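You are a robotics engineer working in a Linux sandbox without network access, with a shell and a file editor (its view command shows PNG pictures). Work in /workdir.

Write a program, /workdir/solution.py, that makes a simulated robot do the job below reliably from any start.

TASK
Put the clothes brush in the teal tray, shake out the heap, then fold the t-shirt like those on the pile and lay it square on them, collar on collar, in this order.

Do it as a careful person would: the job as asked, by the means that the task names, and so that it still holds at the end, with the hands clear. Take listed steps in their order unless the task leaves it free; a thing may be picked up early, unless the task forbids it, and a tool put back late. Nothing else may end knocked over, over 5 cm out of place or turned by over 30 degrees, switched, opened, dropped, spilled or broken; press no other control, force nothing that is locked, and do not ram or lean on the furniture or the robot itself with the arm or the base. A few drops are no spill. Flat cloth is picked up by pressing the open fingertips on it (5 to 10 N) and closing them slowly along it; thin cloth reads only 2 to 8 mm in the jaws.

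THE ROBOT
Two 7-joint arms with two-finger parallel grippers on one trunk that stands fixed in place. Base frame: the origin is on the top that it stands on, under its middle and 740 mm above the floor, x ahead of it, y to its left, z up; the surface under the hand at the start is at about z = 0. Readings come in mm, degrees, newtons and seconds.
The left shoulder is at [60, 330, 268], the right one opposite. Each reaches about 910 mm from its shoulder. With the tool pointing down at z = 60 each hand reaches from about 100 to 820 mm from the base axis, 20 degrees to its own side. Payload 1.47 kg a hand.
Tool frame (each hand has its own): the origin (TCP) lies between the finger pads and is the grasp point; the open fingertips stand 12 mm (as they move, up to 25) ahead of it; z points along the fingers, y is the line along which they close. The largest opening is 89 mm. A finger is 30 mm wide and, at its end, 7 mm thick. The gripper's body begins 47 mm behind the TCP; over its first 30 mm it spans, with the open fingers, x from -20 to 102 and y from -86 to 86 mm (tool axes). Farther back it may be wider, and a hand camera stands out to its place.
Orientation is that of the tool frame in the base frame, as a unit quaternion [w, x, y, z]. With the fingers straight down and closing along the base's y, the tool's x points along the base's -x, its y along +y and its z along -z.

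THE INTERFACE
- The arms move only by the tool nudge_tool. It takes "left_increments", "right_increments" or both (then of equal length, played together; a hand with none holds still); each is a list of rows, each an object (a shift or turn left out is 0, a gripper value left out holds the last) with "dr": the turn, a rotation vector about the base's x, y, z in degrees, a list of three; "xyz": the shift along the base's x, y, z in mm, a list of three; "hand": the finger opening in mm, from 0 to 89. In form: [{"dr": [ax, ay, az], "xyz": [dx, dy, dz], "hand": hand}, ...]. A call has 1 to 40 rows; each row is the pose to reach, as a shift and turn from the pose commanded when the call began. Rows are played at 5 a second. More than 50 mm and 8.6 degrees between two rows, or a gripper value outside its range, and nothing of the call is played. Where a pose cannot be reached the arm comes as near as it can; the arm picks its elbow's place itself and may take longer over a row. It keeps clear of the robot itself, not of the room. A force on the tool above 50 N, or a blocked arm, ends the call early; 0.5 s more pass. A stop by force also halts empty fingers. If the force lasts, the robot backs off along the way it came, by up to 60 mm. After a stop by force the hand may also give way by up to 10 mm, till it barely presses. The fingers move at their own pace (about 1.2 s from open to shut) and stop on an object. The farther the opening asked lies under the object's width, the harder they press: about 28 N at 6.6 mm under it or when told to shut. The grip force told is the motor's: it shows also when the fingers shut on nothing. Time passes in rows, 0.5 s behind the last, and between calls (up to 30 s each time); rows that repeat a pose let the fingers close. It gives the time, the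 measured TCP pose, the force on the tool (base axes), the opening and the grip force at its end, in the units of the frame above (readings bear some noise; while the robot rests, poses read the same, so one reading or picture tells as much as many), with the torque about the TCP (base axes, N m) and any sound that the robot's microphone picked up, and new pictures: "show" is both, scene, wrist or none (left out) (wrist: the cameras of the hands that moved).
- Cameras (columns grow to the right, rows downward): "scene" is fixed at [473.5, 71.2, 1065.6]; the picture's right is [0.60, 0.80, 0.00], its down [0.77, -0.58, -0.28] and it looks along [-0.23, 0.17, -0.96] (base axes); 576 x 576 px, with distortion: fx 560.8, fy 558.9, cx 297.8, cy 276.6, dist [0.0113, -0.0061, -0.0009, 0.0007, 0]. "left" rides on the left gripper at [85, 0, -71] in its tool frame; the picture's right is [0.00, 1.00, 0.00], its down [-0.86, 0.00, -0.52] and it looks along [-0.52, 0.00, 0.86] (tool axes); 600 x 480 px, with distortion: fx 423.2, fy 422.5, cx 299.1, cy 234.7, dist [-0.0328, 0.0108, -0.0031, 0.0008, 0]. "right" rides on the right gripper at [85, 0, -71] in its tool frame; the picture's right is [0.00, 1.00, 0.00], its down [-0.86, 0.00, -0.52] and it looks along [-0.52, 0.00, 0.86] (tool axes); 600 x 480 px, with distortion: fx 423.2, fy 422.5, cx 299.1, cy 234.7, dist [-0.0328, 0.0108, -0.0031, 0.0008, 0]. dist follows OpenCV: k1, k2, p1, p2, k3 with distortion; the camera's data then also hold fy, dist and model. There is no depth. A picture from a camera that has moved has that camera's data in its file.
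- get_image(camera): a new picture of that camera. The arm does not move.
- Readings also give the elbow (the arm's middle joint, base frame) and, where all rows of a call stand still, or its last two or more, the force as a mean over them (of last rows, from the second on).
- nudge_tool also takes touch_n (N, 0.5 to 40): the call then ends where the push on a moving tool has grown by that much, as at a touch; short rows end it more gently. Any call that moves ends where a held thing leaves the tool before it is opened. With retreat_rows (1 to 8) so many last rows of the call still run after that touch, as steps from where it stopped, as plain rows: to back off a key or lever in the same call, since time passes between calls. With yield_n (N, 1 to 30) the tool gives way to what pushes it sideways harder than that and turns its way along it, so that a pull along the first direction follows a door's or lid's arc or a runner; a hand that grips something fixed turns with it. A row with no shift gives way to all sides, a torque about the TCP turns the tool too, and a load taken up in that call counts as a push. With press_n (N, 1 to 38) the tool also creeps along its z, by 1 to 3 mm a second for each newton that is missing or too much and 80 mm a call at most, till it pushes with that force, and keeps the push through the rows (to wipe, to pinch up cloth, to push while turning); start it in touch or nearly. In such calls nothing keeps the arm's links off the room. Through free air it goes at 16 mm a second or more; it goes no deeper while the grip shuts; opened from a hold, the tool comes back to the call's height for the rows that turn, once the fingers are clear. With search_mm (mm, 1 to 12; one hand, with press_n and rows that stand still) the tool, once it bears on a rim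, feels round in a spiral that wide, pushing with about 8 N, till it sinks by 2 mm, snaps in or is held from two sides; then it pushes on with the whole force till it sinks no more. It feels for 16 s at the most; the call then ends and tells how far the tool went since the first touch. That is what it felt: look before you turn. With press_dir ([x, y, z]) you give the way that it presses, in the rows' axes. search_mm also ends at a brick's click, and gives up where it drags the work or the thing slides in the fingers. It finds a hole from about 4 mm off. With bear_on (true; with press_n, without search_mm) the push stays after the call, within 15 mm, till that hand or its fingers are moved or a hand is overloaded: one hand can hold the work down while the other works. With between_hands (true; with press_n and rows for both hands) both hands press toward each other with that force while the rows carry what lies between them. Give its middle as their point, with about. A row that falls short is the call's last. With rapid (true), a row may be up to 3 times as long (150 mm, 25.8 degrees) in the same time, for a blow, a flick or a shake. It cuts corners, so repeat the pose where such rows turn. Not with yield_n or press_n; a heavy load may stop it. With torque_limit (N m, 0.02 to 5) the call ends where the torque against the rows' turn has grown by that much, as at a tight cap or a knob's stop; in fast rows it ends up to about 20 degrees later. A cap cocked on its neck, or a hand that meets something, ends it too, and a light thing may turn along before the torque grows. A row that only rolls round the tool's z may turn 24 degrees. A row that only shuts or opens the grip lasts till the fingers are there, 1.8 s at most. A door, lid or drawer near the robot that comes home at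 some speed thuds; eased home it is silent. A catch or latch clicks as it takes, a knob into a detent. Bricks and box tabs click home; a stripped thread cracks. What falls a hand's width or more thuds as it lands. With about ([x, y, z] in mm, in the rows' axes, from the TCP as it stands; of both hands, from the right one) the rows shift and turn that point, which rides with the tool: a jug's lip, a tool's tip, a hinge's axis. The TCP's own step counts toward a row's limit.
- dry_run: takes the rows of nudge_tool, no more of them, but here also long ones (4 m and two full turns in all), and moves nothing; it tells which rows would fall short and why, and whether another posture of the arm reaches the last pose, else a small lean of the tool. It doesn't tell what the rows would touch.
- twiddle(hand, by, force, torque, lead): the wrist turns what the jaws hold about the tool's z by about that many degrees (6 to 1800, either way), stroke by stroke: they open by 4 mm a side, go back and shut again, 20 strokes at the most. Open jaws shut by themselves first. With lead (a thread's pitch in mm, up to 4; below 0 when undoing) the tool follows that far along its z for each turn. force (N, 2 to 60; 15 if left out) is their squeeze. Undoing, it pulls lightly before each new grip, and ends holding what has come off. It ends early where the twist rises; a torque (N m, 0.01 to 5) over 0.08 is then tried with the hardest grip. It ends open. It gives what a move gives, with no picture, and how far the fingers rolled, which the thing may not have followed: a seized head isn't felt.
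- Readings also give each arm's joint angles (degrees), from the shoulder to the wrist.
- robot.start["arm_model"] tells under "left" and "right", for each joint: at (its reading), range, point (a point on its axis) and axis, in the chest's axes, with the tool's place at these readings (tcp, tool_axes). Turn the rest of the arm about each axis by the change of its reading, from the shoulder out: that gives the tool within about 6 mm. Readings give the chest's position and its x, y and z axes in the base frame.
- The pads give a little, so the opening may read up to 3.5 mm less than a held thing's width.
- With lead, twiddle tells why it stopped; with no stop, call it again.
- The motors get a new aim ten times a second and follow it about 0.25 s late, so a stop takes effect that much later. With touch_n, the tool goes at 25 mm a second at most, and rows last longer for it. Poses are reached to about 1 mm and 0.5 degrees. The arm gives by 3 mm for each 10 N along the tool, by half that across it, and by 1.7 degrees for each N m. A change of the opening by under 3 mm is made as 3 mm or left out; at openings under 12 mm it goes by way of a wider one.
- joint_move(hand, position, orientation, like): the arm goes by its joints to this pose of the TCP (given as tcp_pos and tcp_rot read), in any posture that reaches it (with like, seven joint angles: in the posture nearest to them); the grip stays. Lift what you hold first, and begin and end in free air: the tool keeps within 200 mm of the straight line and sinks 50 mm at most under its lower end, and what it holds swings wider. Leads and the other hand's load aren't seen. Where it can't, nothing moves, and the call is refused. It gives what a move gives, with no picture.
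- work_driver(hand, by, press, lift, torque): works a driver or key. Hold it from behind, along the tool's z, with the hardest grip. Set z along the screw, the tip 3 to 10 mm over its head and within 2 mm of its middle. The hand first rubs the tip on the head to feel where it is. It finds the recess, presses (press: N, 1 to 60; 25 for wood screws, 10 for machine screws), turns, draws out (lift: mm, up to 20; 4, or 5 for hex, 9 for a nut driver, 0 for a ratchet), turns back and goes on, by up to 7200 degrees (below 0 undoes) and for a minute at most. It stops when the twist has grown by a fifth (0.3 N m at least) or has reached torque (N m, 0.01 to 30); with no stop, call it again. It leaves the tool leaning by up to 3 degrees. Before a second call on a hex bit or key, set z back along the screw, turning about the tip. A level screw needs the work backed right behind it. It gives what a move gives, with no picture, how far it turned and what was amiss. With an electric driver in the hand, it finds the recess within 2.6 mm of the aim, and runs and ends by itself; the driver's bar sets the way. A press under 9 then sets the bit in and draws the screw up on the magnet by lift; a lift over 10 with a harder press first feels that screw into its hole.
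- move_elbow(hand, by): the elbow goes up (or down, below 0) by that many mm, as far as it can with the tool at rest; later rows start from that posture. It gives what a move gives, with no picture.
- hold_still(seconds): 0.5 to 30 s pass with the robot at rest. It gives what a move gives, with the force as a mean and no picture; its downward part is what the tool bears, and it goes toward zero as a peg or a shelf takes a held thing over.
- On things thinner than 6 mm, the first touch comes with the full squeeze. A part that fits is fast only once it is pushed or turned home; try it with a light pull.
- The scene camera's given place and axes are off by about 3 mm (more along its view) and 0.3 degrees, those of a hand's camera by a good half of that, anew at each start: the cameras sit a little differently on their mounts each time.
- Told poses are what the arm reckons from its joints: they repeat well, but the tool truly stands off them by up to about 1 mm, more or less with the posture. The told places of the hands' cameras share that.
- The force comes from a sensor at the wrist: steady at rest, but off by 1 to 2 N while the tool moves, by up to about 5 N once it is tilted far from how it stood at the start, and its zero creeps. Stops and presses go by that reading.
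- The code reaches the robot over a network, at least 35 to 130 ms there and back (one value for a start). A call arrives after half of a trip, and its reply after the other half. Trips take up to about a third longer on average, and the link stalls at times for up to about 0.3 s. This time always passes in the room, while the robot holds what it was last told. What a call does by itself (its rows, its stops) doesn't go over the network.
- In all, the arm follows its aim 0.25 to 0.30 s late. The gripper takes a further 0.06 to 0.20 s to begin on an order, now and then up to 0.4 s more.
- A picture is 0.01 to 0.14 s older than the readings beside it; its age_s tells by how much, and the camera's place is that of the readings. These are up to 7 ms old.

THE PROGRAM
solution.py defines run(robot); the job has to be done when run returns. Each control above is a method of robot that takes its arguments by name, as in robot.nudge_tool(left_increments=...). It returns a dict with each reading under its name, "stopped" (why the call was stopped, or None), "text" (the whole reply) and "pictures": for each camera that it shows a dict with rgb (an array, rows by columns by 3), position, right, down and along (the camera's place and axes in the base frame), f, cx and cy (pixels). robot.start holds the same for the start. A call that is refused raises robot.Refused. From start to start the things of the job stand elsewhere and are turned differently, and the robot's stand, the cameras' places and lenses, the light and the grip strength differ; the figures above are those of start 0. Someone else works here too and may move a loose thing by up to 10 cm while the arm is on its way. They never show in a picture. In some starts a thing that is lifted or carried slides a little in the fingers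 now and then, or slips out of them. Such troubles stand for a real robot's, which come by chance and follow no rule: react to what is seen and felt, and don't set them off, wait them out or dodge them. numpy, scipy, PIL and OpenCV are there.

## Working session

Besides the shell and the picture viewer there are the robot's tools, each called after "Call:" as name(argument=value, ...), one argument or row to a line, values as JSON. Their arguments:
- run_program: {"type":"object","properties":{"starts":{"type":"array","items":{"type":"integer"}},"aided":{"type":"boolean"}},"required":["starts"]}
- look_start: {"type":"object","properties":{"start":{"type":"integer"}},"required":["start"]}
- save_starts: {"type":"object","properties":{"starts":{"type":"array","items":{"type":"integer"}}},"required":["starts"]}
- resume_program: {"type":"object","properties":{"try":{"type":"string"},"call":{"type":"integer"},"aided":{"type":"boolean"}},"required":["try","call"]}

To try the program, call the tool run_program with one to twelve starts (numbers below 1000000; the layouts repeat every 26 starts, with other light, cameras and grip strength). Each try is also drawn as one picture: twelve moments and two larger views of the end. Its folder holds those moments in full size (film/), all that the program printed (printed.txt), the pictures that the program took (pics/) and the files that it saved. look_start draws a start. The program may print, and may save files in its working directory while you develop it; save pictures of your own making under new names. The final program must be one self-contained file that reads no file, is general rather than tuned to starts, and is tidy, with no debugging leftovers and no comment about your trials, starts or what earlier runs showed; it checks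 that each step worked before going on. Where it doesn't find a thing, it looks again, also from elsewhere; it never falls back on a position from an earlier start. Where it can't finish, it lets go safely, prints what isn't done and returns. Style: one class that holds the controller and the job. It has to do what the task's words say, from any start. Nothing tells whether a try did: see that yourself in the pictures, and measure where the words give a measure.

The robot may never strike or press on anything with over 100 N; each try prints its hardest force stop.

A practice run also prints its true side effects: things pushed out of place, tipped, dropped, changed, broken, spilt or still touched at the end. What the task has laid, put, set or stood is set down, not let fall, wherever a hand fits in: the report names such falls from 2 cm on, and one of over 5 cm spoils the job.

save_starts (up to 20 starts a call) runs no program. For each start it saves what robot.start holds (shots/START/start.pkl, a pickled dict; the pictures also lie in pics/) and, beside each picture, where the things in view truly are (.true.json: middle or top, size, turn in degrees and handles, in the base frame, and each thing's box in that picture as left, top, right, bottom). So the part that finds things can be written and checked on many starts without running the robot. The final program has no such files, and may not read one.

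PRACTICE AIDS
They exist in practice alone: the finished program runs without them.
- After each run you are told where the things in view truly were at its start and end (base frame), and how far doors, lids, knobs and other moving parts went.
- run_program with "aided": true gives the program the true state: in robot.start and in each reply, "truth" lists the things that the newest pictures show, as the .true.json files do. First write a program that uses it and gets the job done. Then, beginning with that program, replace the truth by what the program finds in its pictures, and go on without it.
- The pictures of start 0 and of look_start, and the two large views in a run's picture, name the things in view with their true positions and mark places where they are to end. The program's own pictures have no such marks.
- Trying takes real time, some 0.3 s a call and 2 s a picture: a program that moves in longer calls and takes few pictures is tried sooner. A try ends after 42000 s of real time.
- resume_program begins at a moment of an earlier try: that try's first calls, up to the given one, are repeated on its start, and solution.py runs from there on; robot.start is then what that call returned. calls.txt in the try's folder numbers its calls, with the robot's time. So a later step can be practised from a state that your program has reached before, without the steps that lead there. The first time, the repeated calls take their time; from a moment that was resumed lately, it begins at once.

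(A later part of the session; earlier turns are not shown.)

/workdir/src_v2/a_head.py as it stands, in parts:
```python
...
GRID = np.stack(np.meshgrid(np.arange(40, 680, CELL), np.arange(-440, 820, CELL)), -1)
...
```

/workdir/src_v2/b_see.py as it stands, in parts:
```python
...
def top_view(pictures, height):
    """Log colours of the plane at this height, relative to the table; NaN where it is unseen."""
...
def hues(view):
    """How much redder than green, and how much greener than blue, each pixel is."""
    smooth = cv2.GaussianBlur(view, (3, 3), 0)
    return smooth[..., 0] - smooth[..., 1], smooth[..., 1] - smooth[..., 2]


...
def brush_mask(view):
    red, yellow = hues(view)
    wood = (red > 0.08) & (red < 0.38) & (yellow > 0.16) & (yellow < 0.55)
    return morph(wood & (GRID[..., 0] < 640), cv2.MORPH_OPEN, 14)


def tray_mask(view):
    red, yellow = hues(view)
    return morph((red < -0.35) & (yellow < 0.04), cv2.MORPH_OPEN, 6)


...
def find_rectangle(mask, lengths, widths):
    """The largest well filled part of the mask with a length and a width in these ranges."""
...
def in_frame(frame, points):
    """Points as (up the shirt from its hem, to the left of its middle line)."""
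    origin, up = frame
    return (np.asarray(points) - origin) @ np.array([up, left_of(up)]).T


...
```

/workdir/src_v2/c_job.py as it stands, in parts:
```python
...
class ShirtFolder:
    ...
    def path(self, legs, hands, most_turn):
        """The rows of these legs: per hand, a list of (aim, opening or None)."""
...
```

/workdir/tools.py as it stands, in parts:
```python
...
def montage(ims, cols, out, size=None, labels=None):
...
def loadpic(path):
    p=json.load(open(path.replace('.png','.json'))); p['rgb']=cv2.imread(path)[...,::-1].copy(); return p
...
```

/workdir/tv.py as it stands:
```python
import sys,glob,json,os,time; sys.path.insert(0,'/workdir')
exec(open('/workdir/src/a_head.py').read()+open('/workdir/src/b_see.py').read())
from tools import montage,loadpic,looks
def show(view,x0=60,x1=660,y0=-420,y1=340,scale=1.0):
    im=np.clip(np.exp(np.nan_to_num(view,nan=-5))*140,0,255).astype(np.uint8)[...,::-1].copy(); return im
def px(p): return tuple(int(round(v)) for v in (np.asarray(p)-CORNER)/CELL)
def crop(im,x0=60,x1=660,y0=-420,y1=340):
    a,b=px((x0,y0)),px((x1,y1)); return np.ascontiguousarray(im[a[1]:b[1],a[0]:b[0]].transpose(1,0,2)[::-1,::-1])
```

```bash
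cd /workdir && ls runs/009_start25 runs/009_start25/film | head -120 | tr '\n' ' '; echo; cat runs/009_start25/log.txt | cut -c1-170; cat sv.py fv.py
```

```text
runs/009_start25: calls.txt f031_l.jpg f032_l.jpg f032_r.jpg f038_l.jpg f039_l.jpg f039_r.jpg f046_l.jpg f047_l.jpg f047_r.jpg f049_l.jpg f049_r.jpg f050_l.jpg f050_r.jpg f051_l.jpg f051_r.jpg f052_l.jpg f052_r.jpg f053_l.jpg f053_r.jpg f054_l.jpg f054_r.jpg f055_l.jpg f055_r.jpg f056_l.jpg f056_r.jpg f057_l.jpg f057_r.jpg f058_l.jpg f058_r.jpg f059_l.jpg f059_r.jpg f060_l.jpg f061_l.jpg f061_r.jpg f062_l.jpg f062_r.jpg f063_l.jpg f063_r.jpg f064_l.jpg f064_r.jpg f065_l.jpg f065_r.jpg f066_l.jpg f066_r.jpg f069_l.jpg f069_r.jpg f072_l.jpg f072_r.jpg f075_l.jpg f075_r.jpg f076_r.jpg f077_l.jpg film film.png log.txt n_above_left.png n_above_scene.png n_down_left.png n_down_scene.png n_lifted_left.png n_lifted_scene.png pics printed.txt solution.py text.txt v01.pkl v02.pkl v03.pkl v04.pkl v05.pkl v06.pkl v07.pkl v08.pkl v09.pkl v10.pkl  runs/009_start25/film: 00_0s.png 01_18s.png 02_29s.png 03_49s.png 04_64s.png 05_84s.png 06_100s.png 07_125s.png 08_143s.png 09_168s.png 10_180s.png 11_195s.png 
#0 0/0 variant 150 roll 1 54 0 | l [387,404,270] o88.8 Fz0.0 r [389,43,297] o88.8 Fz0.0
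#15 29/106 state v01 side 272.0 ([408,132] [0.9,-0.43]) | l [369,260,490] o88.8 Fz0.0 r [370,-300,490] o88.8 Fz0.0
#16 33/226 pressed | l [369,261,490] o88.8 Fz-0.2 r [495,13,10] o45.6 Fz17.3
#17 36/539 pinched | l [369,261,490] o88.8 Fz-0.1 r [477,-3,111] o6.8 Fz0.0
#18 42/873 tail v02 | l [371,211,396] o88.8 Fz0.0 r [391,-319,191] o6.8 Fz-0.7
#19 46/1047 pressed | l [359,-38,2] o44.8 Fz4.9 r [391,-319,191] o6.8 Fz-0.6
#20 49/1228 pinched | l [337,-41,110] o4.0 Fz-0.7 r [391,-319,191] o6.8 Fz-0.5
#21 57/1661 tail v03 | l [392,279,192] o4.0 Fz-0.4 r [370,-251,396] o88.8 Fz0.3
#22 61/1861 pressed | l [392,279,191] o4.0 Fz-0.4 r [402,-141,2] o44.0 Fz4.8
#23 64/2043 pinched | l [392,279,191] o4.0 Fz-0.4 r [424,-140,110] o3.6 Fz-0.5
#24 67/2157 stretch 429 0.1 | l [401,194,490] o4.0 Fz-0.5 r [401,-233,490] o3.6 Fz-0.2
#25 68/2186 stretch 459 0.6 | l [401,209,489] o4.0 Fz-0.6 r [401,-249,489] o3.6 Fz-0.2
#26 68/2212 stretch 477 0.4 | l [401,219,490] o4.0 Fz-0.7 r [401,-258,490] o3.6 Fz-0.2
#27 69/2242 stretch 507 1.0 | l [401,233,490] o4.0 Fz-0.5 r [401,-273,490] o3.6 Fz-0.4
#28 70/2271 stretch 525 1.2 | l [401,242,490] o4.0 Fz-0.3 r [400,-282,490] o3.6 Fz-0.2
#29 71/2297 stretch 543 1.8 | l [401,251,490] o4.0 Fz-0.4 r [401,-291,490] o3.6 Fz-0.5
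#33 84/2648 state v04 shoulders 13.0 ([127,161] [0.78,-0.63]) | l [371,260,490] o88.4 Fz0.0 r [371,-300,491] o88.8 Fz0.0
#33 84/2648 open? 0 (241 214 5) 0.1 | l [371,260,490] o88.4 Fz0.0 r [371,-300,491] o88.8 Fz0.0
#34 88/2673 pressed | l [555,7,2] o40.0 Fz4.1 r [369,-217,2] o40.8 Fz6.6
#35 92/2824 pinched | l [400,127,490] o3.2 Fz-0.5 r [399,-166,489] o2.4 Fz-0.6
#35 92/2824 stretch 293 0.4 | l [400,127,490] o3.2 Fz-0.5 r [399,-166,489] o2.4 Fz-0.6
#36 93/2850 stretch 323 4.4 | l [399,139,491] o3.2 Fz-0.3 r [399,-179,490] o2.4 Fz-0.3
#40 106/3271 state v05 hem -8.0 ([574,12] [-1,-0.04]) | l [370,260,490] o88.8 Fz0.0 r [370,-300,490] o88.8 Fz0.0
#40 106/3271 open? 1 (4 6 14) 0.4 | l [370,260,490] o88.8 Fz0.0 r [370,-300,490] o88.8 Fz0.0
#41 112/3314 pressed | l [564,169,2] o39.6 Fz4.3 r [572,-143,2] o40.0 Fz5.1
#42 116/3527 pinched | l [400,136,490] o3.2 Fz-0.4 r [400,-176,489] o3.6 Fz-0.6
#42 116/3527 stretch 312 0.6 | l [400,136,490] o3.2 Fz-0.4 r [400,-176,489] o3.6 Fz-0.6
#43 117/3558 stretch 330 1.0 | l [400,145,490] o3.2 Fz-0.4 r [400,-184,490] o3.6 Fz-0.4
#44 118/3591 stretch 348 2.9 | l [399,153,490] o3.2 Fz-0.4 r [399,-193,489] o3.6 Fz-0.8
#48 130/3966 state v06 shoulders 20.0 ([127,5] [1,-0.01]) | l [370,260,490] o88.8 Fz0.0 r [370,-300,490] o88.8 Fz0.0
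#48 130/3966 open? 0 (7 6 12) 0.0 | l [370,260,490] o88.8 Fz0.0 r [370,-300,490] o88.8 Fz0.0
#49 135/4010 pressed | l [526,204,3] o40.8 Fz6.5 r [136,174,2] o40.4 Fz5.7
#50 138/4150 pinched | l [524,40,10] o3.2 Fz1.2 r [135,81,9] o2.8 Fz0.8
#52 143/4251 side v07 ([127,5] [1,-0.01]) | l [369,260,490] o88.4 Fz0.0 r [369,-300,490] o88.4 Fz0.0
#53 146/4285 pressed | l [136,-165,2] o40.0 Fz5.0 r [514,-213,3] o40.4 Fz5.7
#54 150/4489 pinched | l [137,-71,13] o2.8 Fz0.6 r [515,-29,12] o4.8 Fz0.7
#56 155/4598 side v08 ([127,5] [1,-0.01]) | l [371,260,491] o88.4 Fz0.0 r [369,-301,490] o88.8 Fz0.0
#57 158/4631 pressed | l [128,88,4] o44.0 Fz4.0 r [126,-76,4] o44.4 Fz2.7
#58 164/4925 pinched | l [561,83,15] o4.0 Fz0.1 r [560,-80,16] o3.6 Fz0.7
#61 171/5064 packet v09 ([127,5] [1,-0.01]) | l [370,260,490] o88.8 Fz0.0 r [370,-300,490] o88.8 Fz0.0
#61 171/5064 plan 244.2 [498,479] 276.2 -4.8 78.7 612.0 46 | l [370,260,490] o88.8 Fz0.0 r [370,-300,490] o88.8 Fz0.0
#62 174/5110 pressed | l [381,75,4] o46.8 Fz8.6 r [381,-80,4] o46.8 Fz7.1
#63 175/5161 half | l [385,75,6] o34.8 Fz10.2 r [386,-80,5] o34.4 Fz7.9
#64 176/5264 scooped | l [401,75,9] o9.2 Fz5.8 r [400,-79,10] o8.0 Fz8.1
#65 178/5320 raised | l [416,76,52] o8.8 Fz-0.4 r [414,-81,52] o7.2 Fz0.2
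#66 180/5442 lifted | l [593,75,272] o8.4 Fz-0.2 r [592,-83,272] o6.8 Fz0.1
#69 184/5627 above | l [267,514,290] o8.4 Fz-0.3 r [269,357,290] o6.8 Fz-0.4
#72 188/5826 down | l [482,514,66] o8.8 Fz5.2 r [483,357,68] o6.8 Fz3.9
#77 195/5956 final v10 ([406,435] [1,0]) | l [400,545,450] o88.8 Fz0.0 r [371,-99,350] o88.8 Fz0.1
"""python3 sv.py OUT cols scale filter dirs... : montage of the saved views"""
from tv import *
import pickle,re
out,cols,scale,flt=sys.argv[1],int(sys.argv[2]),float(sys.argv[3]),sys.argv[4]; ims=[];lab=[]
for d in sys.argv[5:]:
    for f in sorted(glob.glob(d+'/v*.pkl')):
        v=pickle.load(open(f,'rb'))
        if not re.search(flt,v['what']): continue
        im=show(v['view'].astype(np.float32))
        for p in v['pts']: cv2.circle(im,px(p),5,(255,255,0),1)
        fr=[r for r in v['rest'] if isinstance(r,tuple)]
        if fr:
            if v['what']=='final': P=[from_frame(fr[0],a*122,b*107) for a,b in ((1,1),(1,-1),(-1,-1),(-1,1))]
            else: P=[from_frame(fr[0],a,b*107) for a,b in ((465,1),(465,-1),(0,-1),(0,1))]
            for a,b in zip(P,P[1:]+P[:1]):
                for k in np.linspace(0,1,25): 
                    q=px(a+(b-a)*k)
                    if 0<=q[0]<im.shape[1]: im[q[1],q[0]]=(255,255,255)
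        im=crop(im,y0=60,y1=818) if v['what']=='final' else crop(im,y0=-400,y1=330)
        ims.append(cv2.resize(im,None,fx=scale,fy=scale,interpolation=cv2.INTER_AREA if scale<1 else cv2.INTER_CUBIC)); lab.append('%s %s %s'%(d.split('start')[-1],f[-6:-4],v['what'][:6]))
montage(ims,cols,out,labels=lab); print(len(ims))
"""python3 fv.py OUT cols width  dir:call,call..[:hand] ... : montage of dev hand-camera frames"""
import sys,glob,cv2
from tools import montage
ims=[];lab=[]; w=int(sys.argv[3])
for a in sys.argv[4:]:
    p=a.split(':'); d=glob.glob('runs/'+p[0].replace('_','_start'))[0]
    for c in p[1].split(','):
        for f in sorted(glob.glob(f'{d}/f{int(c):03d}_[{p[2] if len(p)>2 else "lr"}].jpg') if c.isdigit() else glob.glob(f'{d}/n_{c}.png')):
            im=cv2.convertScaleAbs(cv2.imread(f),alpha=1.4); ims.append(cv2.resize(im,(w,w*im.shape[0]//im.shape[1]),interpolation=cv2.INTER_AREA)); lab.append(p[0][4:]+' '+f.split('/')[-1][:-4])
montage(ims,int(sys.argv[2]),sys.argv[1],labels=lab); print(len(ims))
```

```bash
cd /workdir && for s in 14 17 19; do echo "=== $s"; grep -v '^ ' runs/009_start$s/log.txt | cut -c1-170 | head -40; done
```

```text
=== 14
#0 0/0 variant 150 const 0 40 0 | l [186,710,330] o88.8 Fz0.0 r [461,38,248] o88.8 Fz0.0
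#15 34/124 state v01 side 263.0 ([757,247] [-0.48,-0.88]) | l [370,260,490] o88.8 Fz0.0 r [371,-300,490] o88.8 Fz0.0
#16 38/352 pressed | l [370,260,490] o88.8 Fz0.0 r [404,91,11] o45.5 Fz16.9
#17 41/658 pinched | l [370,260,490] o88.8 Fz0.1 r [393,65,110] o9.2 Fz-0.7
#18 46/1003 tail v02 | l [370,210,395] o88.8 Fz-0.1 r [389,-320,190] o7.9 Fz-0.7
#19 50/1175 trouble a move ended early: stopped in row 15 (right hand): the force on the tool passed its limit at 50 N (the readings are from after the stop); the command
#22 55/1528 trouble a move ended early: out of reach | l [397,-215,144] o88.4 Fz0.2 r [385,-327,176] o7.9 Fz-0.8
Traceback (most recent call last):
RuntimeError: a move ended early: stopped in row 15 (right hand): the force on the tool passed its limit at 50 N (the readings are from after the stop); the commanded pos

During handling of the above exception, another exception occurred:

Traceback (most recent call last):
RuntimeError: a move ended early: out of reach

During handling of the above exception, another exception occurred:

Traceback (most recent call last):
RuntimeError: a move ended early: out of reach
=== 17
#0 0/0 variant 150 roll 0 40 0 | l [385,538,318] o88.7 Fz0.0 r [528,12,247] o88.7 Fz0.0
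#15 30/110 state v01 hem 278.0 ([399,-82] [0.91,0.41]) | l [370,260,491] o88.7 Fz0.0 r [370,-300,489] o88.7 Fz0.0
#16 34/222 pressed | l [370,261,491] o88.7 Fz0.2 r [449,60,10] o45.5 Fz13.6
#17 37/569 pinched | l [370,261,491] o88.7 Fz0.1 r [426,71,110] o8.7 Fz-0.1
#18 44/981 tail v02 | l [370,212,395] o88.7 Fz0.4 r [391,-319,191] o7.5 Fz-0.2
#19 48/1165 pressed | l [361,-98,4] o44.4 Fz8.8 r [391,-319,191] o8.1 Fz-0.2
#20 51/1435 pinched | l [339,-100,110] o6.7 Fz-0.2 r [391,-319,191] o8.1 Fz-0.2
#21 58/1995 tail v03 | l [391,280,190] o6.1 Fz-0.2 r [370,-250,395] o88.7 Fz0.5
#22 62/2223 pressed | l [391,280,190] o6.1 Fz-0.1 r [337,-21,1] o44.1 Fz3.6
#23 66/2411 pinched | l [391,280,190] o6.1 Fz-0.4 r [358,-24,110] o4.1 Fz0.1
#24 68/2569 stretch 317 -0.1 | l [400,139,490] o6.1 Fz-0.2 r [400,-177,490] o4.1 Fz0.0
#25 69/2606 stretch 347 0.0 | l [400,153,490] o6.1 Fz0.2 r [400,-193,490] o4.1 Fz0.1
#26 70/2643 stretch 377 0.0 | l [400,169,490] o6.1 Fz0.1 r [400,-207,490] o4.1 Fz-0.1
#27 71/2681 stretch 407 0.2 | l [400,183,489] o6.1 Fz-0.4 r [401,-223,489] o4.1 Fz-0.1
#28 72/2719 stretch 437 0.7 | l [400,199,489] o6.1 Fz-0.2 r [401,-238,489] o4.1 Fz0.1
#29 73/2761 stretch 455 0.8 | l [400,208,489] o6.1 Fz-0.2 r [400,-247,489] o4.1 Fz0.0
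#30 73/2802 stretch 473 1.4 | l [401,216,490] o6.1 Fz-0.2 r [401,-255,490] o4.1 Fz-0.1
#31 74/2839 stretch 491 2.1 | l [401,225,490] o6.1 Fz-0.2 r [400,-264,489] o4.1 Fz0.0
#35 88/3466 state v04 shoulders 29.0 ([133,-194] [0.46,0.89]) | l [371,260,490] o88.4 Fz0.0 r [370,-300,489] o88.7 Fz0.0
#35 88/3467 open? 0 (257 238 21) 3.9 | l [371,260,490] o88.4 Fz0.0 r [370,-300,489] o88.7 Fz0.0
#36 94/3564 pressed | l [216,274,5] o40.3 Fz20.9 r [464,118,2] o40.3 Fz2.8
#37 99/3820 pinched | l [400,127,490] o6.1 Fz-0.4 r [400,-167,491] o2.9 Fz-0.5
#37 99/3820 stretch 295 0.2 | l [400,127,490] o6.1 Fz-0.4 r [400,-167,491] o2.9 Fz-0.5
#38 100/3854 stretch 325 0.2 | l [400,142,490] o6.1 Fz-0.5 r [400,-183,490] o2.9 Fz-0.5
#39 100/3891 stretch 355 1.5 | l [399,157,490] o6.1 Fz-0.4 r [400,-197,491] o2.9 Fz-0.3
#40 101/3928 stretch 373 2.4 | l [399,165,489] o6.1 Fz-0.1 r [401,-206,490] o2.9 Fz-0.4
#44 114/4374 state v05 shoulders 47.0 ([549,28] [-0.99,-0.12]) | l [370,260,490] o88.7 Fz0.0 r [370,-300,491] o88.7 Fz0.0
#44 114/4374 open? 1 (47 12 14) 1.0 | l [370,260,490] o88.7 Fz0.0 r [370,-300,491] o88.7 Fz0.0
#45 118/4412 pressed | l [109,120,2] o40.9 Fz5.5 r [137,-175,3] o40.9 Fz9.1
#46 124/4601 pinched | l [399,131,490] o2.9 Fz-0.9 r [400,-171,490] o0.0 Fz0.0
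#46 124/4601 trouble the cloth is not in the fingers | l [399,131,490] o2.9 Fz-0.9 r [400,-171,490] o0.0 Fz0.0
#52 136/5041 state v06 side 202.0 ([322,89] [0.93,-0.36]) | l [370,260,490] o88.7 Fz0.0 r [370,-300,491] o88.4 Fz0.0
#52 136/5041 open? 0 (209 215 234) 0.8 | l [370,260,490] o88.7 Fz0.0 r [370,-300,491] o88.4 Fz0.0
timeout
=== 19
#0 0/0 variant 195 roll 0 54 0 | l [390,528,275] o88.8 Fz0.0 r [387,58,309] o88.8 Fz0.0
#18 37/135 trouble the brush has moved | l [620,424,151] o70.0 Fz0.0 r [370,-300,490] o88.8 Fz0.1
#23 49/184 trouble the brush has moved | l [619,418,150] o70.0 Fz0.0 r [370,-300,490] o88.8 Fz0.1
#28 61/237 trouble the brush has moved | l [619,421,150] o70.0 Fz0.0 r [370,-300,490] o88.8 Fz0.2
#33 73/291 trouble the brush has moved | l [620,419,150] o70.0 Fz0.0 r [370,-300,490] o88.8 Fz-0.1
#38 86/351 trouble the brush has moved | l [620,420,151] o70.0 Fz0.0 r [370,-300,490] o88.8 Fz-0.1
#38 86/351 trouble the brush is not in the tray | l [620,420,151] o70.0 Fz0.0 r [370,-300,490] o88.8 Fz-0.1
```

```bash
cd /workdir && cat runs/009_start19/calls.txt | head -24 | cut -c1-150; ls runs/009_start19/pics | head -40 | tr '\n' ' '; cat tools.py | head -40; cat tv.py
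```

```text
1 4.2 s nudge_tool
2 6.6 s nudge_tool
3 8.3 s nudge_tool
4 10.1 s nudge_tool
5 12.2 s nudge_tool
6 13.4 s nudge_tool
7 15.2 s nudge_tool
8 16.7 s nudge_tool
9 17.9 s nudge_tool
10 19.7 s nudge_tool
11 21.6 s nudge_tool
12 23.3 s nudge_tool
13 24.9 s nudge_tool
14 27.3 s nudge_tool
15 29.3 s nudge_tool
16 30.9 s nudge_tool
17 33.1 s nudge_tool
18 36.6 s nudge_tool
19 39.8 s nudge_tool
20 41.7 s nudge_tool
21 43.3 s nudge_tool
22 45.4 s nudge_tool
23 48.7 s nudge_tool
24 52.1 s nudge_tool
000_left.json 000_left.png 000_right.json 000_right.png 000_scene.json 000_scene.png 001_right.json 001_right.png 002_left.json 002_left.png 004_left.json 004_left.png 005_left.json 005_left.png 006_left.json 006_left.png 013_left.json 013_left.png 018_left.json 018_left.png 019_left.json 019_left.png 021_left.json 021_left.png 022_left.json 022_left.png 023_left.json 023_left.png 025_left.json 025_left.png 026_left.json 026_left.png 028_left.json 028_left.png 029_left.json 029_left.png 030_left.json 030_left.png 032_left.json 032_left.png import cv2, numpy as np, glob, json, pickle
def montage(ims, cols, out, size=None, labels=None):
    r=[]
    for i,im in enumerate(ims):
        if isinstance(im,str): im=cv2.imread(im)
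        if size: im=cv2.resize(im,size,interpolation=cv2.INTER_AREA)
        im=im.copy()
        if im.ndim==2: im=cv2.cvtColor(im,cv2.COLOR_GRAY2BGR)
        if labels: cv2.putText(im,str(labels[i]),(4,18),0,0.6,(0,255,255),2)
        r.append(im)
    h=max(i.shape[0] for i in r); w=max(i.shape[1] for i in r)
    rows=(len(r)+cols-1)//cols
    M=np.zeros((rows*h,cols*w,3),np.uint8)
    for i,im in enumerate(r):
        M[i//cols*h:i//cols*h+im.shape[0], i%cols*w:i%cols*w+im.shape[1]]=im
    cv2.imwrite(out,M)
def project(pic,P):
    P=np.asarray(P,float); d=P-np.asarray(pic['position'],float)
    z=d@np.asarray(pic['along']); x=d@np.asarray(pic['right'])/z; y=d@np.asarray(pic['down'])/z
    k1,k2,p1,p2,k3=pic['dist']; r2=x*x+y*y; g=1+k1*r2+k2*r2*r2+k3*r2**3
    xd=x*g+2*p1*x*y+p2*(r2+2*x*x); yd=y*g+p1*(r2+2*y*y)+2*p2*x*y
    u=pic['f']*xd+pic['cx']; v=pic['fy']*yd+pic['cy']
    bad=(z<=1)|(r2>2.0)
    return np.stack([np.where(bad,-1e4,u),np.where(bad,-1e4,v)],-1)
def ortho(pic,z=0,x0=700,x1=-200,y0=900,y1=-500,s=2.0,grid=True):
    xs=np.arange(x0,x1,-s); ys=np.arange(y0,y1,-s)
    X,Y=np.meshgrid(xs,ys,indexing='ij')
    uv=project(pic,np.stack([X,Y,np.full_like(X,z)],-1)).astype(np.float32)
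    im=cv2.remap(np.ascontiguousarray(pic['rgb'][...,::-1]),uv[...,0],uv[...,1],cv2.INTER_LINEAR)
    if grid:
        for x in range(int(np.ceil(x1/100))*100,int(x0)+1,100):
            r=int((x0-x)/s); im[min(r,len(im)-1),::4]=255; cv2.putText(im,str(x),(0,r),0,0.4,(0,255,255),1)
        for y in range(int(np.ceil(y1/100))*100,int(y0)+1,100):
            c=int((y0-y)/s); im[::4,min(c,im.shape[1]-1)]=255; cv2.putText(im,str(y),(c,10),0,0.4,(0,255,255),1)
    return im
def loadpic(path):
    p=json.load(open(path.replace('.png','.json'))); p['rgb']=cv2.imread(path)[...,::-1].copy(); return p
import os
def fused(run,idx,s=2.0,x0=680,x1=40,y0=380,y1=-440,z=5):
    """ortho of wrist pictures with this index: left half from left cam, right half from right"""
import sys,glob,json,os,time; sys.path.insert(0,'/workdir')
exec(open('/workdir/src/a_head.py').read()+open('/workdir/src/b_see.py').read())
from tools import montage,loadpic,looks
def show(view,x0=60,x1=660,y0=-420,y1=340,scale=1.0):
    im=np.clip(np.exp(np.nan_to_num(view,nan=-5))*140,0,255).astype(np.uint8)[...,::-1].copy(); return im
def px(p): return tuple(int(round(v)) for v in (np.asarray(p)-CORNER)/CELL)
def crop(im,x0=60,x1=660,y0=-420,y1=340):
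    a,b=px((x0,y0)),px((x1,y1)); return np.ascontiguousarray(im[a[1]:b[1],a[0]:b[0]].transpose(1,0,2)[::-1,::-1])
```

View /workdir/runs/009_start19/film.png

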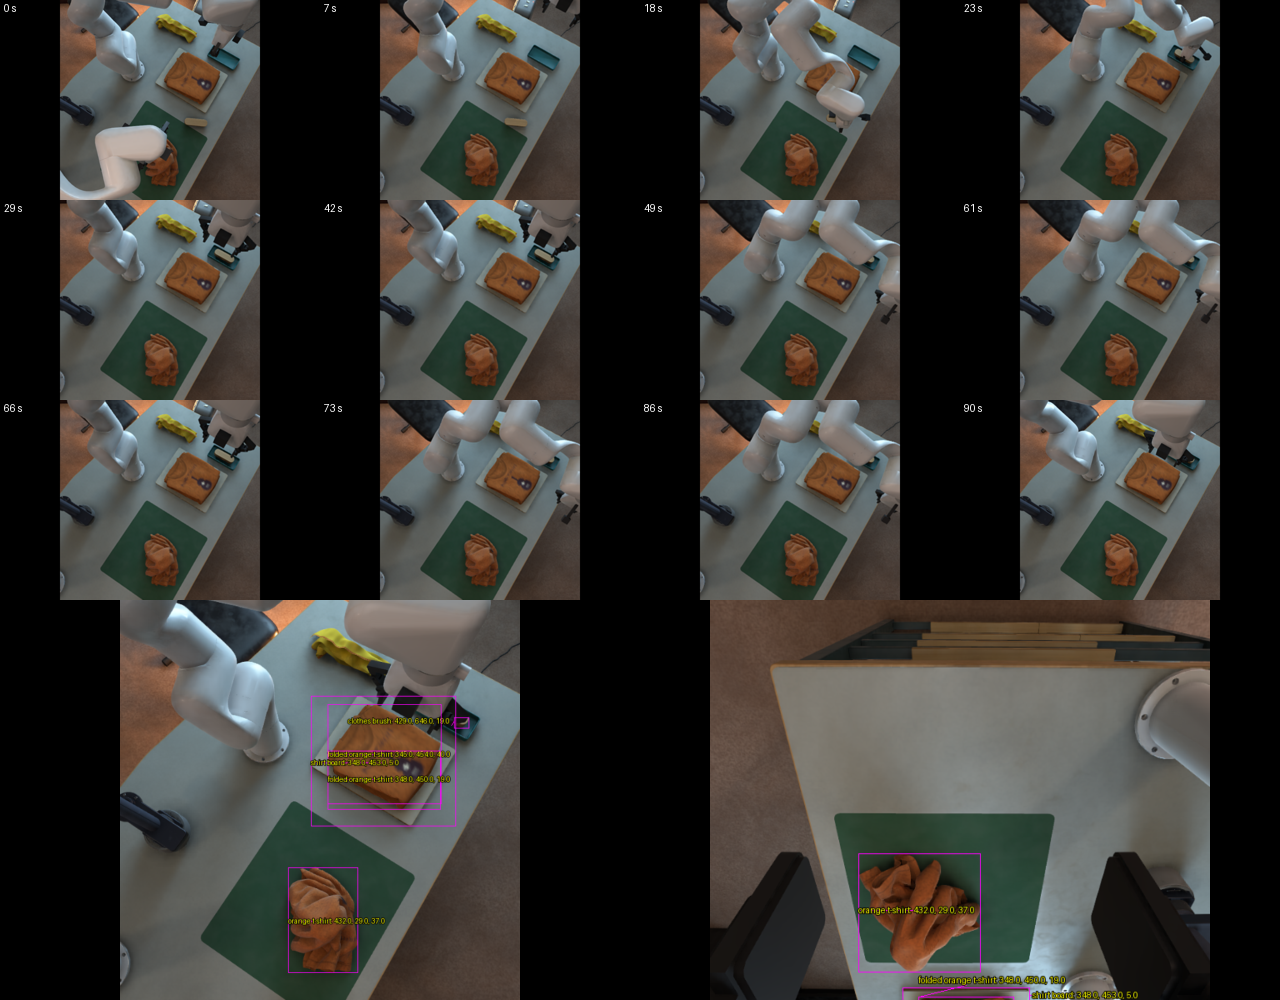

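```bash
cd /workdir && cat > t6.py <<'E'
from tv import *
import re
ims=[];lab=[]
for d in sorted(glob.glob('runs/00[89]_start*')):
    # first left picture after the brush was set down: looking at the tray
    fs=sorted(glob.glob(d+'/pics/*_left.png'))
    for f in fs:
        n=int(os.path.basename(f)[:3])
        p=loadpic(f)
        if 10<=n<=20 and p['position'][1]>700 and p['position'][2]>450:
            v=top_view([p],30); t=find_rectangle(tray_mask(top_view([p],18)),(148,180),(64,92))
            b=find_rectangle(brush_mask(top_view([p],32)),(92,135),(24,54))
            if t is None: print(d,n,'no tray'); break
            red,yel=hues(v); al,ac=np.moveaxis(in_frame((t['middle'],t['axis']),GRID),-1,0)
            m=(abs(al)<35)&(abs(ac)<8); m2=(abs(al)>66)&(abs(al)<72)&(abs(ac)<20)
            print(d[5:],n,'brush' if b else 'NONE ', np.round([np.median(red[m]),np.median(yel[m]),np.median(v[m][:,1])],2), 'tray',np.round([np.median(red[m2]),np.median(yel[m2]),np.median(v[m2][:,1])],2))
            c=px(t['middle']); im=show(v)[c[1]-50:c[1]+50,c[0]-60:c[0]+60]; ims.append(cv2.resize(im,None,fx=1.5,fy=1.5)); lab.append(d[7:8]+'_'+d.split('start')[1]); break
montage(ims,7,'tmp/m.png',labels=lab)
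E
python3 t6.py
```

```text
008_start0 18 brush [0.19 0.29 0.03] tray [-0.72 -0.09 -0.78]
008_start1 18 brush [ 0.2   0.3  -0.04] tray [-0.78 -0.09 -0.87]
008_start10 18 brush [ 0.19  0.27 -0.02] tray [-0.71 -0.1  -0.83]
008_start11 18 brush [0.17 0.3  0.01] tray [-0.66 -0.07 -0.73]
008_start13 18 brush [ 0.2   0.3  -0.06] tray [-0.76 -0.1  -0.78]
runs/008_start2 18 no tray
008_start3 18 brush [ 0.19  0.26 -0.03] tray [-0.68 -0.11 -0.76]
008_start4 18 brush [ 0.2   0.29 -0.07] tray [-0.78 -0.11 -0.82]
008_start5 13 brush [-0.77 -0.12 -0.29] tray [-0.77 -0.14 -0.57]
008_start6 18 brush [0.17 0.24 0.02] tray [-0.73 -0.14 -0.75]
008_start7 10 brush [-0.78 -0.11 -0.34] tray [-0.75 -0.11 -0.64]
008_start9 18 brush [ 0.18  0.29 -0.01] tray [-0.67 -0.1  -0.74]
009_start10 18 brush [ 0.19  0.27 -0.02] tray [-0.72 -0.09 -0.82]
009_start12 18 brush [ 0.2   0.27 -0.08] tray [-0.71 -0.12 -0.82]
009_start14 18 brush [ 0.22  0.28 -0.08] tray [-0.58 -0.09 -0.75]
009_start15 18 brush [ 0.19  0.28 -0.01] tray [-0.55 -0.07 -0.69]
009_start16 18 brush [ 0.22  0.28 -0.07] tray [-0.65 -0.09 -0.76]
009_start17 18 brush [ 0.14  0.27 -0.03] tray [-0.74 -0.11 -0.71]
009_start18 18 brush [ 0.2   0.28 -0.04] tray [-0.58 -0.09 -0.71]
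009_start19 18 brush [0.17 0.3  0.03] tray [-0.65 -0.07 -0.69]
009_start20 13 brush [-0.83 -0.12 -0.28] tray [-0.77 -0.12 -0.55]
009_start24 13 brush [-0.8  -0.12 -0.34] tray [-0.78 -0.11 -0.69]
009_start25 18 brush [ 0.21  0.3  -0.04] tray [-0.67 -0.1  -0.75]
009_start8 18 brush [ 0.21  0.29 -0.02] tray [-0.64 -0.09 -0.72]
```

```bash
cd /workdir && cat > t6.py <<'E'
from tv import *
ims=[];lab=[]
for d in sorted(glob.glob('runs/00[89]_start*')):
    fs=sorted(glob.glob(d+'/pics/*_left.png'))
    for f in fs:
        n=int(os.path.basename(f)[:3])
        p=loadpic(f)
        if 10<=n<=19 and p['position'][1]>700 and p['position'][2]>450:
            v=top_view([p],32); t=find_rectangle(tray_mask(top_view([p],18)),(148,180),(64,92))
            b=find_rectangle(brush_mask(v),(92,135),(24,54))
            if t is None or b is None: print(d,n,'none',t is None,b is None); continue
            print(d[5:],n,np.round(in_frame((t['middle'],t['axis']),b['middle'])),round(abs(b['axis']@t['axis']),3),np.round(b['middle']),round(b['length']),round(b['width']))
            if d.endswith(('19','009_start24')): ims+= [show(v),brush_mask(v).astype(np.uint8)*255]; lab+=[d[-2:]]*2
montage([i[250:] for i in ims[:4]],4,'tmp/m.png',labels=lab[:4])
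E
python3 t6.py
```

```text
008_start0 18 [ 0. -3.] 1.0 [362. 642.] 107 38
008_start1 18 [ 1. -1.] 1.0 [386. 644.] 109 37
008_start10 18 [-1. -4.] 1.0 [354. 629.] 106 36
008_start11 18 [-1. -3.] 1.0 [436. 645.] 106 36
008_start13 18 [-0. -5.] 1.0 [435. 643.] 108 36
runs/008_start2 18 none True False
runs/008_start2 19 none True False
008_start3 18 [ 0. -4.] 1.0 [428. 643.] 108 38
008_start4 18 [ 1. -5.] 1.0 [419. 638.] 108 37
008_start5 13 [ 228. -341.] 0.894 [439. 243.] 109 52
008_start6 18 [ 0. -3.] 1.0 [363. 637.] 108 36
008_start7 10 [  10. -411.] 1.0 [442. 237.] 110 52
008_start9 18 [ 1. -5.] 1.0 [422. 635.] 106 36
009_start10 18 [-1. -3.] 1.0 [354. 629.] 106 36
009_start12 18 [ 0. -2.] 1.0 [425. 643.] 108 36
009_start14 18 [-2. -3.] 1.0 [400. 637.] 110 39
009_start15 18 [ 2. -3.] 1.0 [434. 623.] 109 37
009_start16 18 [-1. -5.] 1.0 [432. 645.] 108 38
009_start17 18 [ 0. -6.] 1.0 [488. 633.] 106 36
009_start18 18 [-0. -1.] 1.0 [404. 640.] 107 38
009_start19 18 [ 191. -225.] 0.0 [618. 423.] 120 42
009_start20 13 [  31. -388.] 1.0 [437. 262.] 113 49
009_start24 13 [ -76. -421.] 0.901 [358. 214.] 115 51
009_start25 18 [ 1. -2.] 1.0 [409. 636.] 109 38
009_start8 18 [ 1. -5.] 1.0 [458. 641.] 109 38
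```

```bash
cd /workdir && python3 sv.py tmp/m.png 5 0.85 'side|pack|final' runs/009_start25 runs/009_start10 && python3 - <<'E'
import cv2
a=cv2.imread('/workdir/runs/009_start25/film.png'); b=cv2.imread('/workdir/runs/009_start10/film.png')
import numpy as np
cv2.imwrite('/workdir/tmp/m1.png',np.vstack([a[600:],b[600:]]))
E
```

```text
8
```

View /workdir/tmp/m.png

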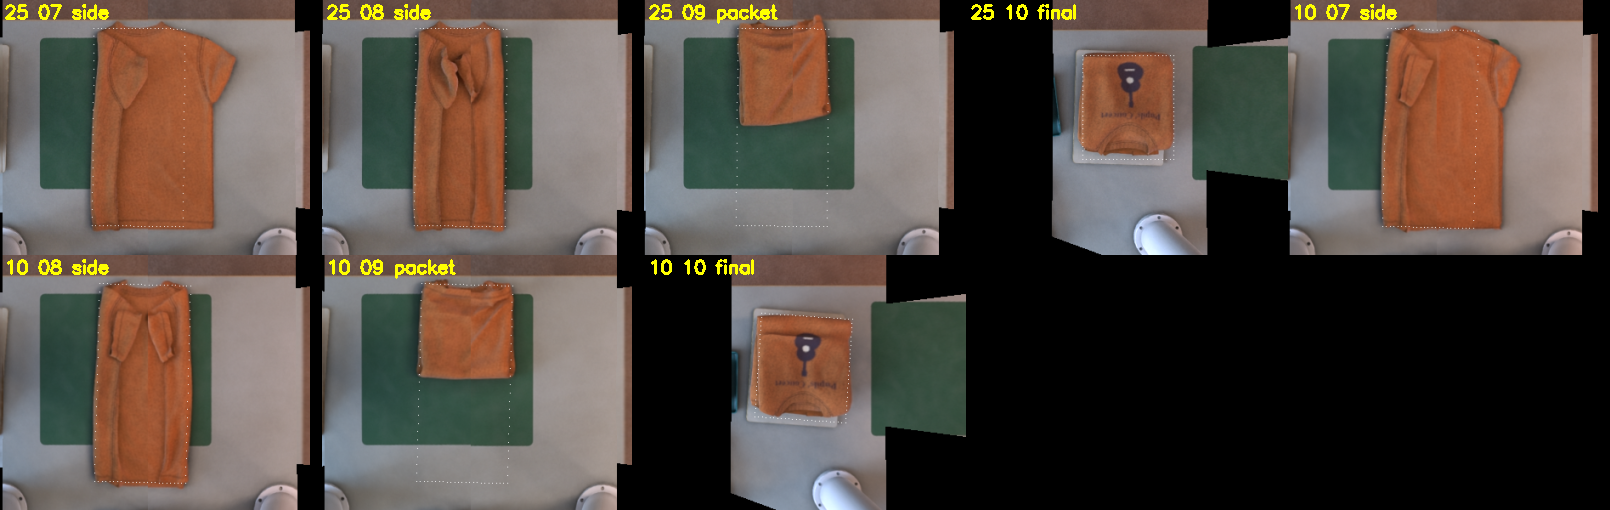

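View /workdir/tmp/m1.png

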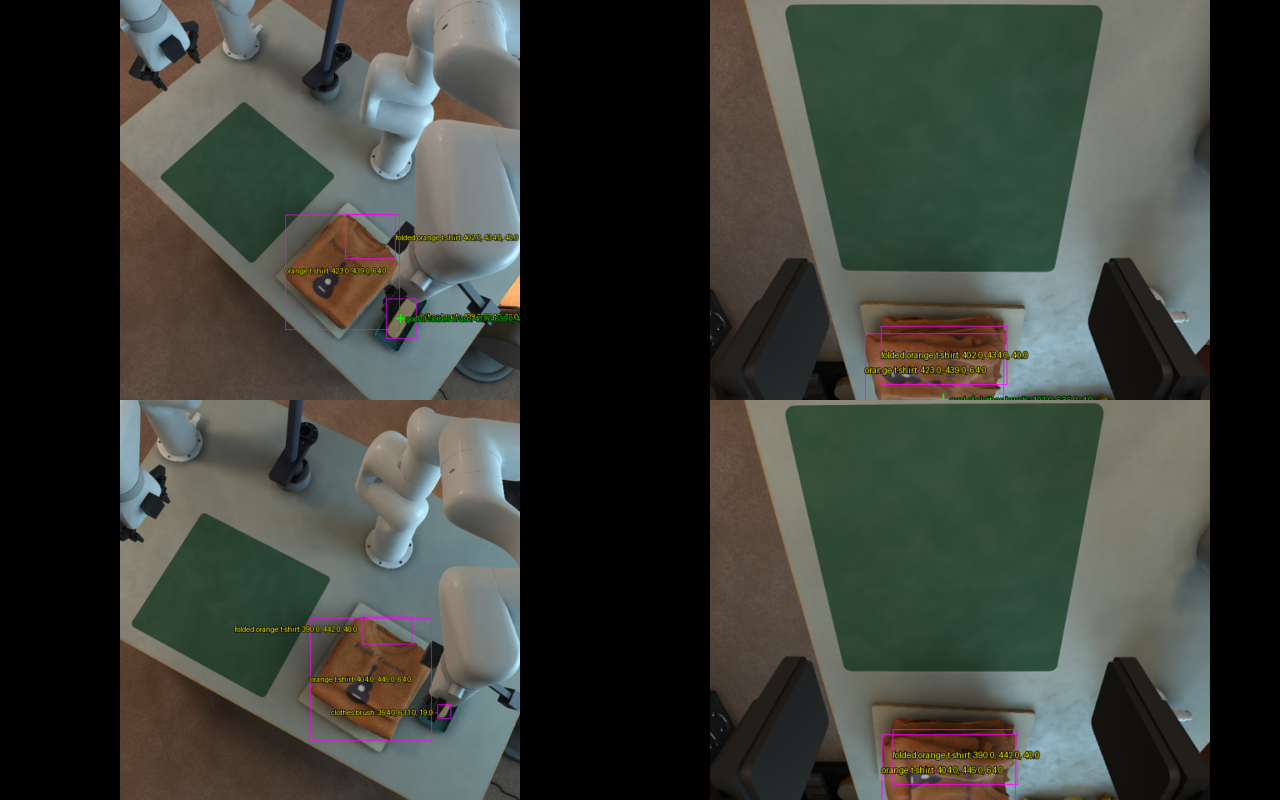

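```bash
cd /workdir && python3 fv.py tmp/m.png 4 400 009_25:69,72,75:l 009_25:77:l 009_10:$(grep -E ' (above|down|final) ' runs/009_start10/log.txt | sed 's/#\([0-9]*\).*/\1/' | tr '\n' ',' | sed 's/,$//'):l ; grep -E 'plan|above|down|final|lifted' runs/009_start10/log.txt | cut -c1-160; ls runs/009_start10 | grep '^f0[67]' | tr '\n' ' '
```

```text
7
#63 170/5027 plan 248.3 [470,472] 280.3 -4.0 84.4 608.0 46 | l [370,259,490] o88.4 Fz0.0 r [370,-300,490] o88.9 Fz0.0
#68 179/5451 lifted | l [593,69,266] o7.9 Fz-0.5 r [589,-101,266] o7.9 Fz-0.4
#71 184/5663 above | l [263,535,286] o7.9 Fz-0.2 r [252,366,285] o7.9 Fz-0.6
#74 188/5878 down | l [473,522,65] o8.4 Fz3.1 r [461,353,66] o8.4 Fz2.1
#79 194/5992 final v10 ([393,441] [1,-0.07]) | l [400,546,450] o88.9 Fz0.0 r [370,-100,350] o88.9 Fz-0.3
f060_l.jpg f060_r.jpg f061_l.jpg f061_r.jpg f062_l.jpg f063_l.jpg f063_r.jpg f064_l.jpg f064_r.jpg f065_l.jpg f065_r.jpg f066_l.jpg f066_r.jpg f067_l.jpg f067_r.jpg f068_l.jpg f068_r.jpg f071_l.jpg f071_r.jpg f074_l.jpg f074_r.jpg f077_l.jpg f077_r.jpg f078_r.jpg f079_l.jpg 
```

```bash
cd /workdir && python3 fv.py tmp/m.png 4 400 009_25:69,72,75,77:l 009_10:71,74,77,79:l 009_25:76:r 009_10:78:r 009_25:above_scene,down_scene
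```

```text
12
```

View /workdir/tmp/m.png

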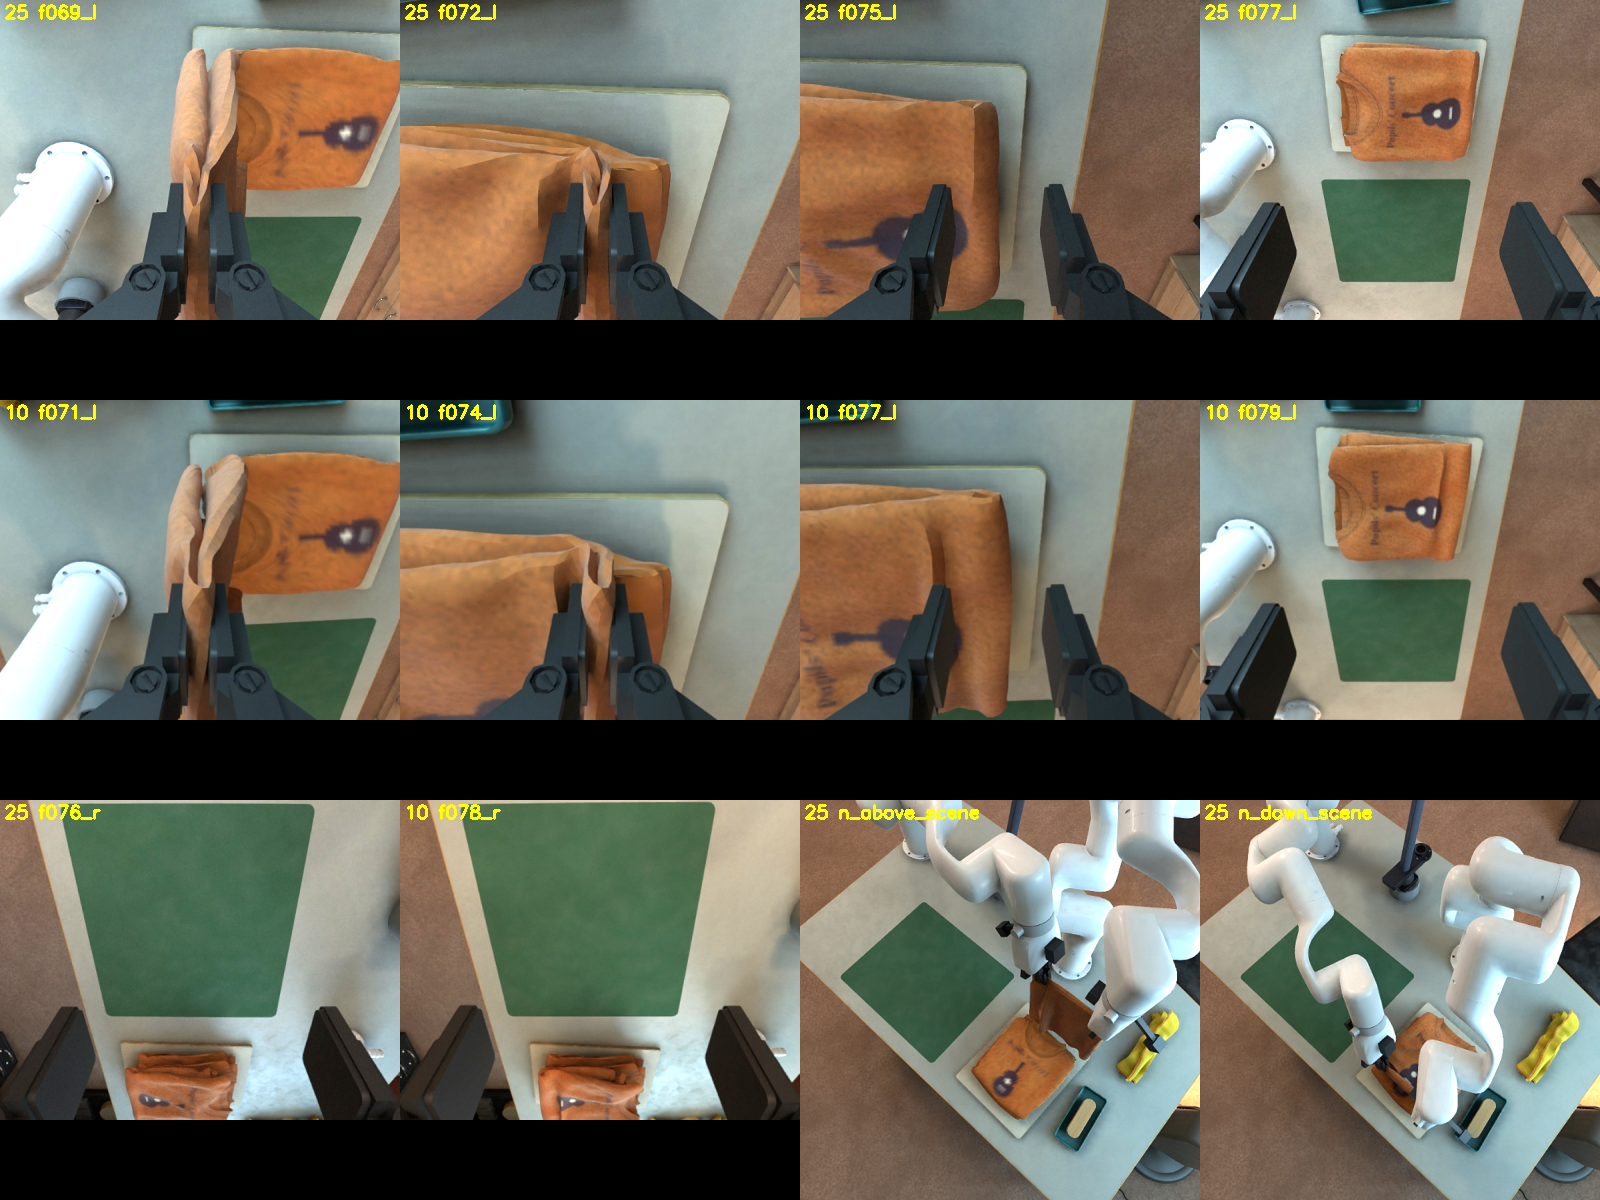

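```bash
cd /workdir && for d in runs/00[89]_start*; do grep -H -i -E 'stopped|slip|leaves|left the|sound|thud|out of reach' $d/text.txt 2>/dev/null | sed 's/.*runs\///; s/\/text.txt//' | cut -c1-190; done | awk '{k=$0; gsub(/[0-9.]+/,"",k); print}' | head -70
```

```text
008_start0:stopped in row 4 (left hand): the force on the tool changed by as much as was asked; the commanded pose now lies on the row's line, as far along as the tool got
008_start13:right hand out of reach, approached as far as the arm can: row 18 (row 18: the arm is stretched; short by 3.0 mm and 0.0 degrees)
008_start6:stopped in row 4 (left hand): the force on the tool changed by as much as was asked; the commanded pose now lies on the row's line, as far along as the tool got
008_start7:stopped in row 3 (left hand): the force on the tool changed by as much as was asked; the commanded pose now lies on the row's line, as far along as the tool got
008_start9:stopped in row 4 (left hand): the force on the tool changed by as much as was asked; the commanded pose now lies on the row's line, as far along as the tool got
009_start12:left hand out of reach, approached as far as the arm can: row 7 (row 7: the arm would meet the other arm; short by 10.0 mm and 1.0 degrees)
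009_start12:left hand out of reach, approached as far as the arm can: row 1 (row 1: the arm would meet the other arm; short by 36.0 mm and 1.0 degrees)
009_start14:stopped in row 15 (right hand): the force on the tool passed its limit at 50 N (the readings are from after the stop); the commanded pose is now the measured one
009_start14:left hand out of reach, approached as far as the arm can: row 9 (row 9: joint 3, 7 at its end (1 is at the shoulder); short by 8.0 mm and 16.0 degrees)
009_start14:left hand out of reach, approached as far as the arm can: row 1 (row 1: joint 3, 7 at its end (1 is at the shoulder); short by 1.0 mm and 16.0 degrees)
009_start14:left hand out of reach, approached as far as the arm can: row 1 (row 1: joint 3, 7 at its end (1 is at the shoulder); short by 92.0 mm and 19.0 degrees)
009_start14:left hand out of reach, approached as far as the arm can: row 1 (row 1: joint 3, 7 at its end (1 is at the shoulder); short by 6.0 mm and 16.0 degrees)
009_start14:left hand out of reach, approached as far as the arm can: row 1 (row 1: joint 3, 7 at its end (1 is at the shoulder); short by 1.0 mm and 16.0 degrees)
009_start14:left hand out of reach, approached as far as the arm can: row 1 (row 1: joint 3, 7 at its end (1 is at the shoulder); short by 92.0 mm and 19.0 degrees)
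009_start15:right hand out of reach, approached as far as the arm can: row 13 (row 13: the arm would meet the other arm; short by 17.0 mm and 6.0 degrees)
009_start15:right hand out of reach, approached as far as the arm can: row 1 (row 1: the arm would meet the other arm; short by 65.0 mm and 23.0 degrees)
009_start15:right hand out of reach, approached as far as the arm can: row 8 (row 8: the arm would meet the robot's body; short by 74.0 mm and 0.0 degrees)
009_start15:right hand out of reach, approached as far as the arm can: row 2 (row 2: the arm would meet the robot's body; short by 74.0 mm and 0.0 degrees)
009_start18:left hand out of reach, approached as far as the arm can: row 5 (row 5: joint 1, 2 at its end (1 is at the shoulder); short by 10.0 mm and 1.0 degrees)
009_start20:stopped in row 3 (left hand): the held thing left the tool; the commanded pose is now the measured one
```

```bash
cd /workdir && for d in runs/008_start*; do grep -H trouble $d/log.txt | sed 's/.*runs\///; s/\/log.txt//' | cut -c1-220; done | head -30; for s in 8 10 16 18 20 24; do grep -H -E 'trouble' runs/009_start$s/log.txt | cut -c1-200; done
```

```text
008_start10:#17 35/763 trouble a move was refused: the controller broke the call off; the robot may have moved | l [440,260,490] o88.4 Fz-0.1 r [499,15,7] o36.7 Fz13.2
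008_start10:#18 45/834 trouble a move ended early: out of reach | l [440,260,490] o88.4 Fz-0.1 r [498,12,255] o4.8 Fz-0.8
008_start11:#84 255/6890 trouble the t-shirt is nowhere to be seen | l [300,260,490] o88.8 Fz0.0 r [300,-300,490] o88.8 Fz0.0
008_start4:#81 264/7056 trouble the cloth is not in the fingers | l [263,147,405] o0.0 Fz0.2 r [252,-39,404] o0.0 Fz0.9
008_start5:#9 18/56 trouble the brush is not in the fingers | l [533,251,13] o60.0 Fz0.1 r [370,-300,490] o88.8 Fz-0.1
008_start7:#7 16/47 trouble the fingers met something above the brush | l [485,289,16] o70.0 Fz0.6 r [370,-300,490] o88.8 Fz0.4
runs/009_start20/log.txt:#9 19/60 trouble a move ended early: stopped in row 3 (left hand): the held thing left the tool; the commanded pose is now the measured one | l [440,251,111] o24.9 Fz-0.2 r [3
runs/009_start24/log.txt:#9 18/54 trouble the brush is not in the fingers | l [435,248,12] o59.7 Fz0.3 r [370,-300,490] o88.8 Fz0.1
```

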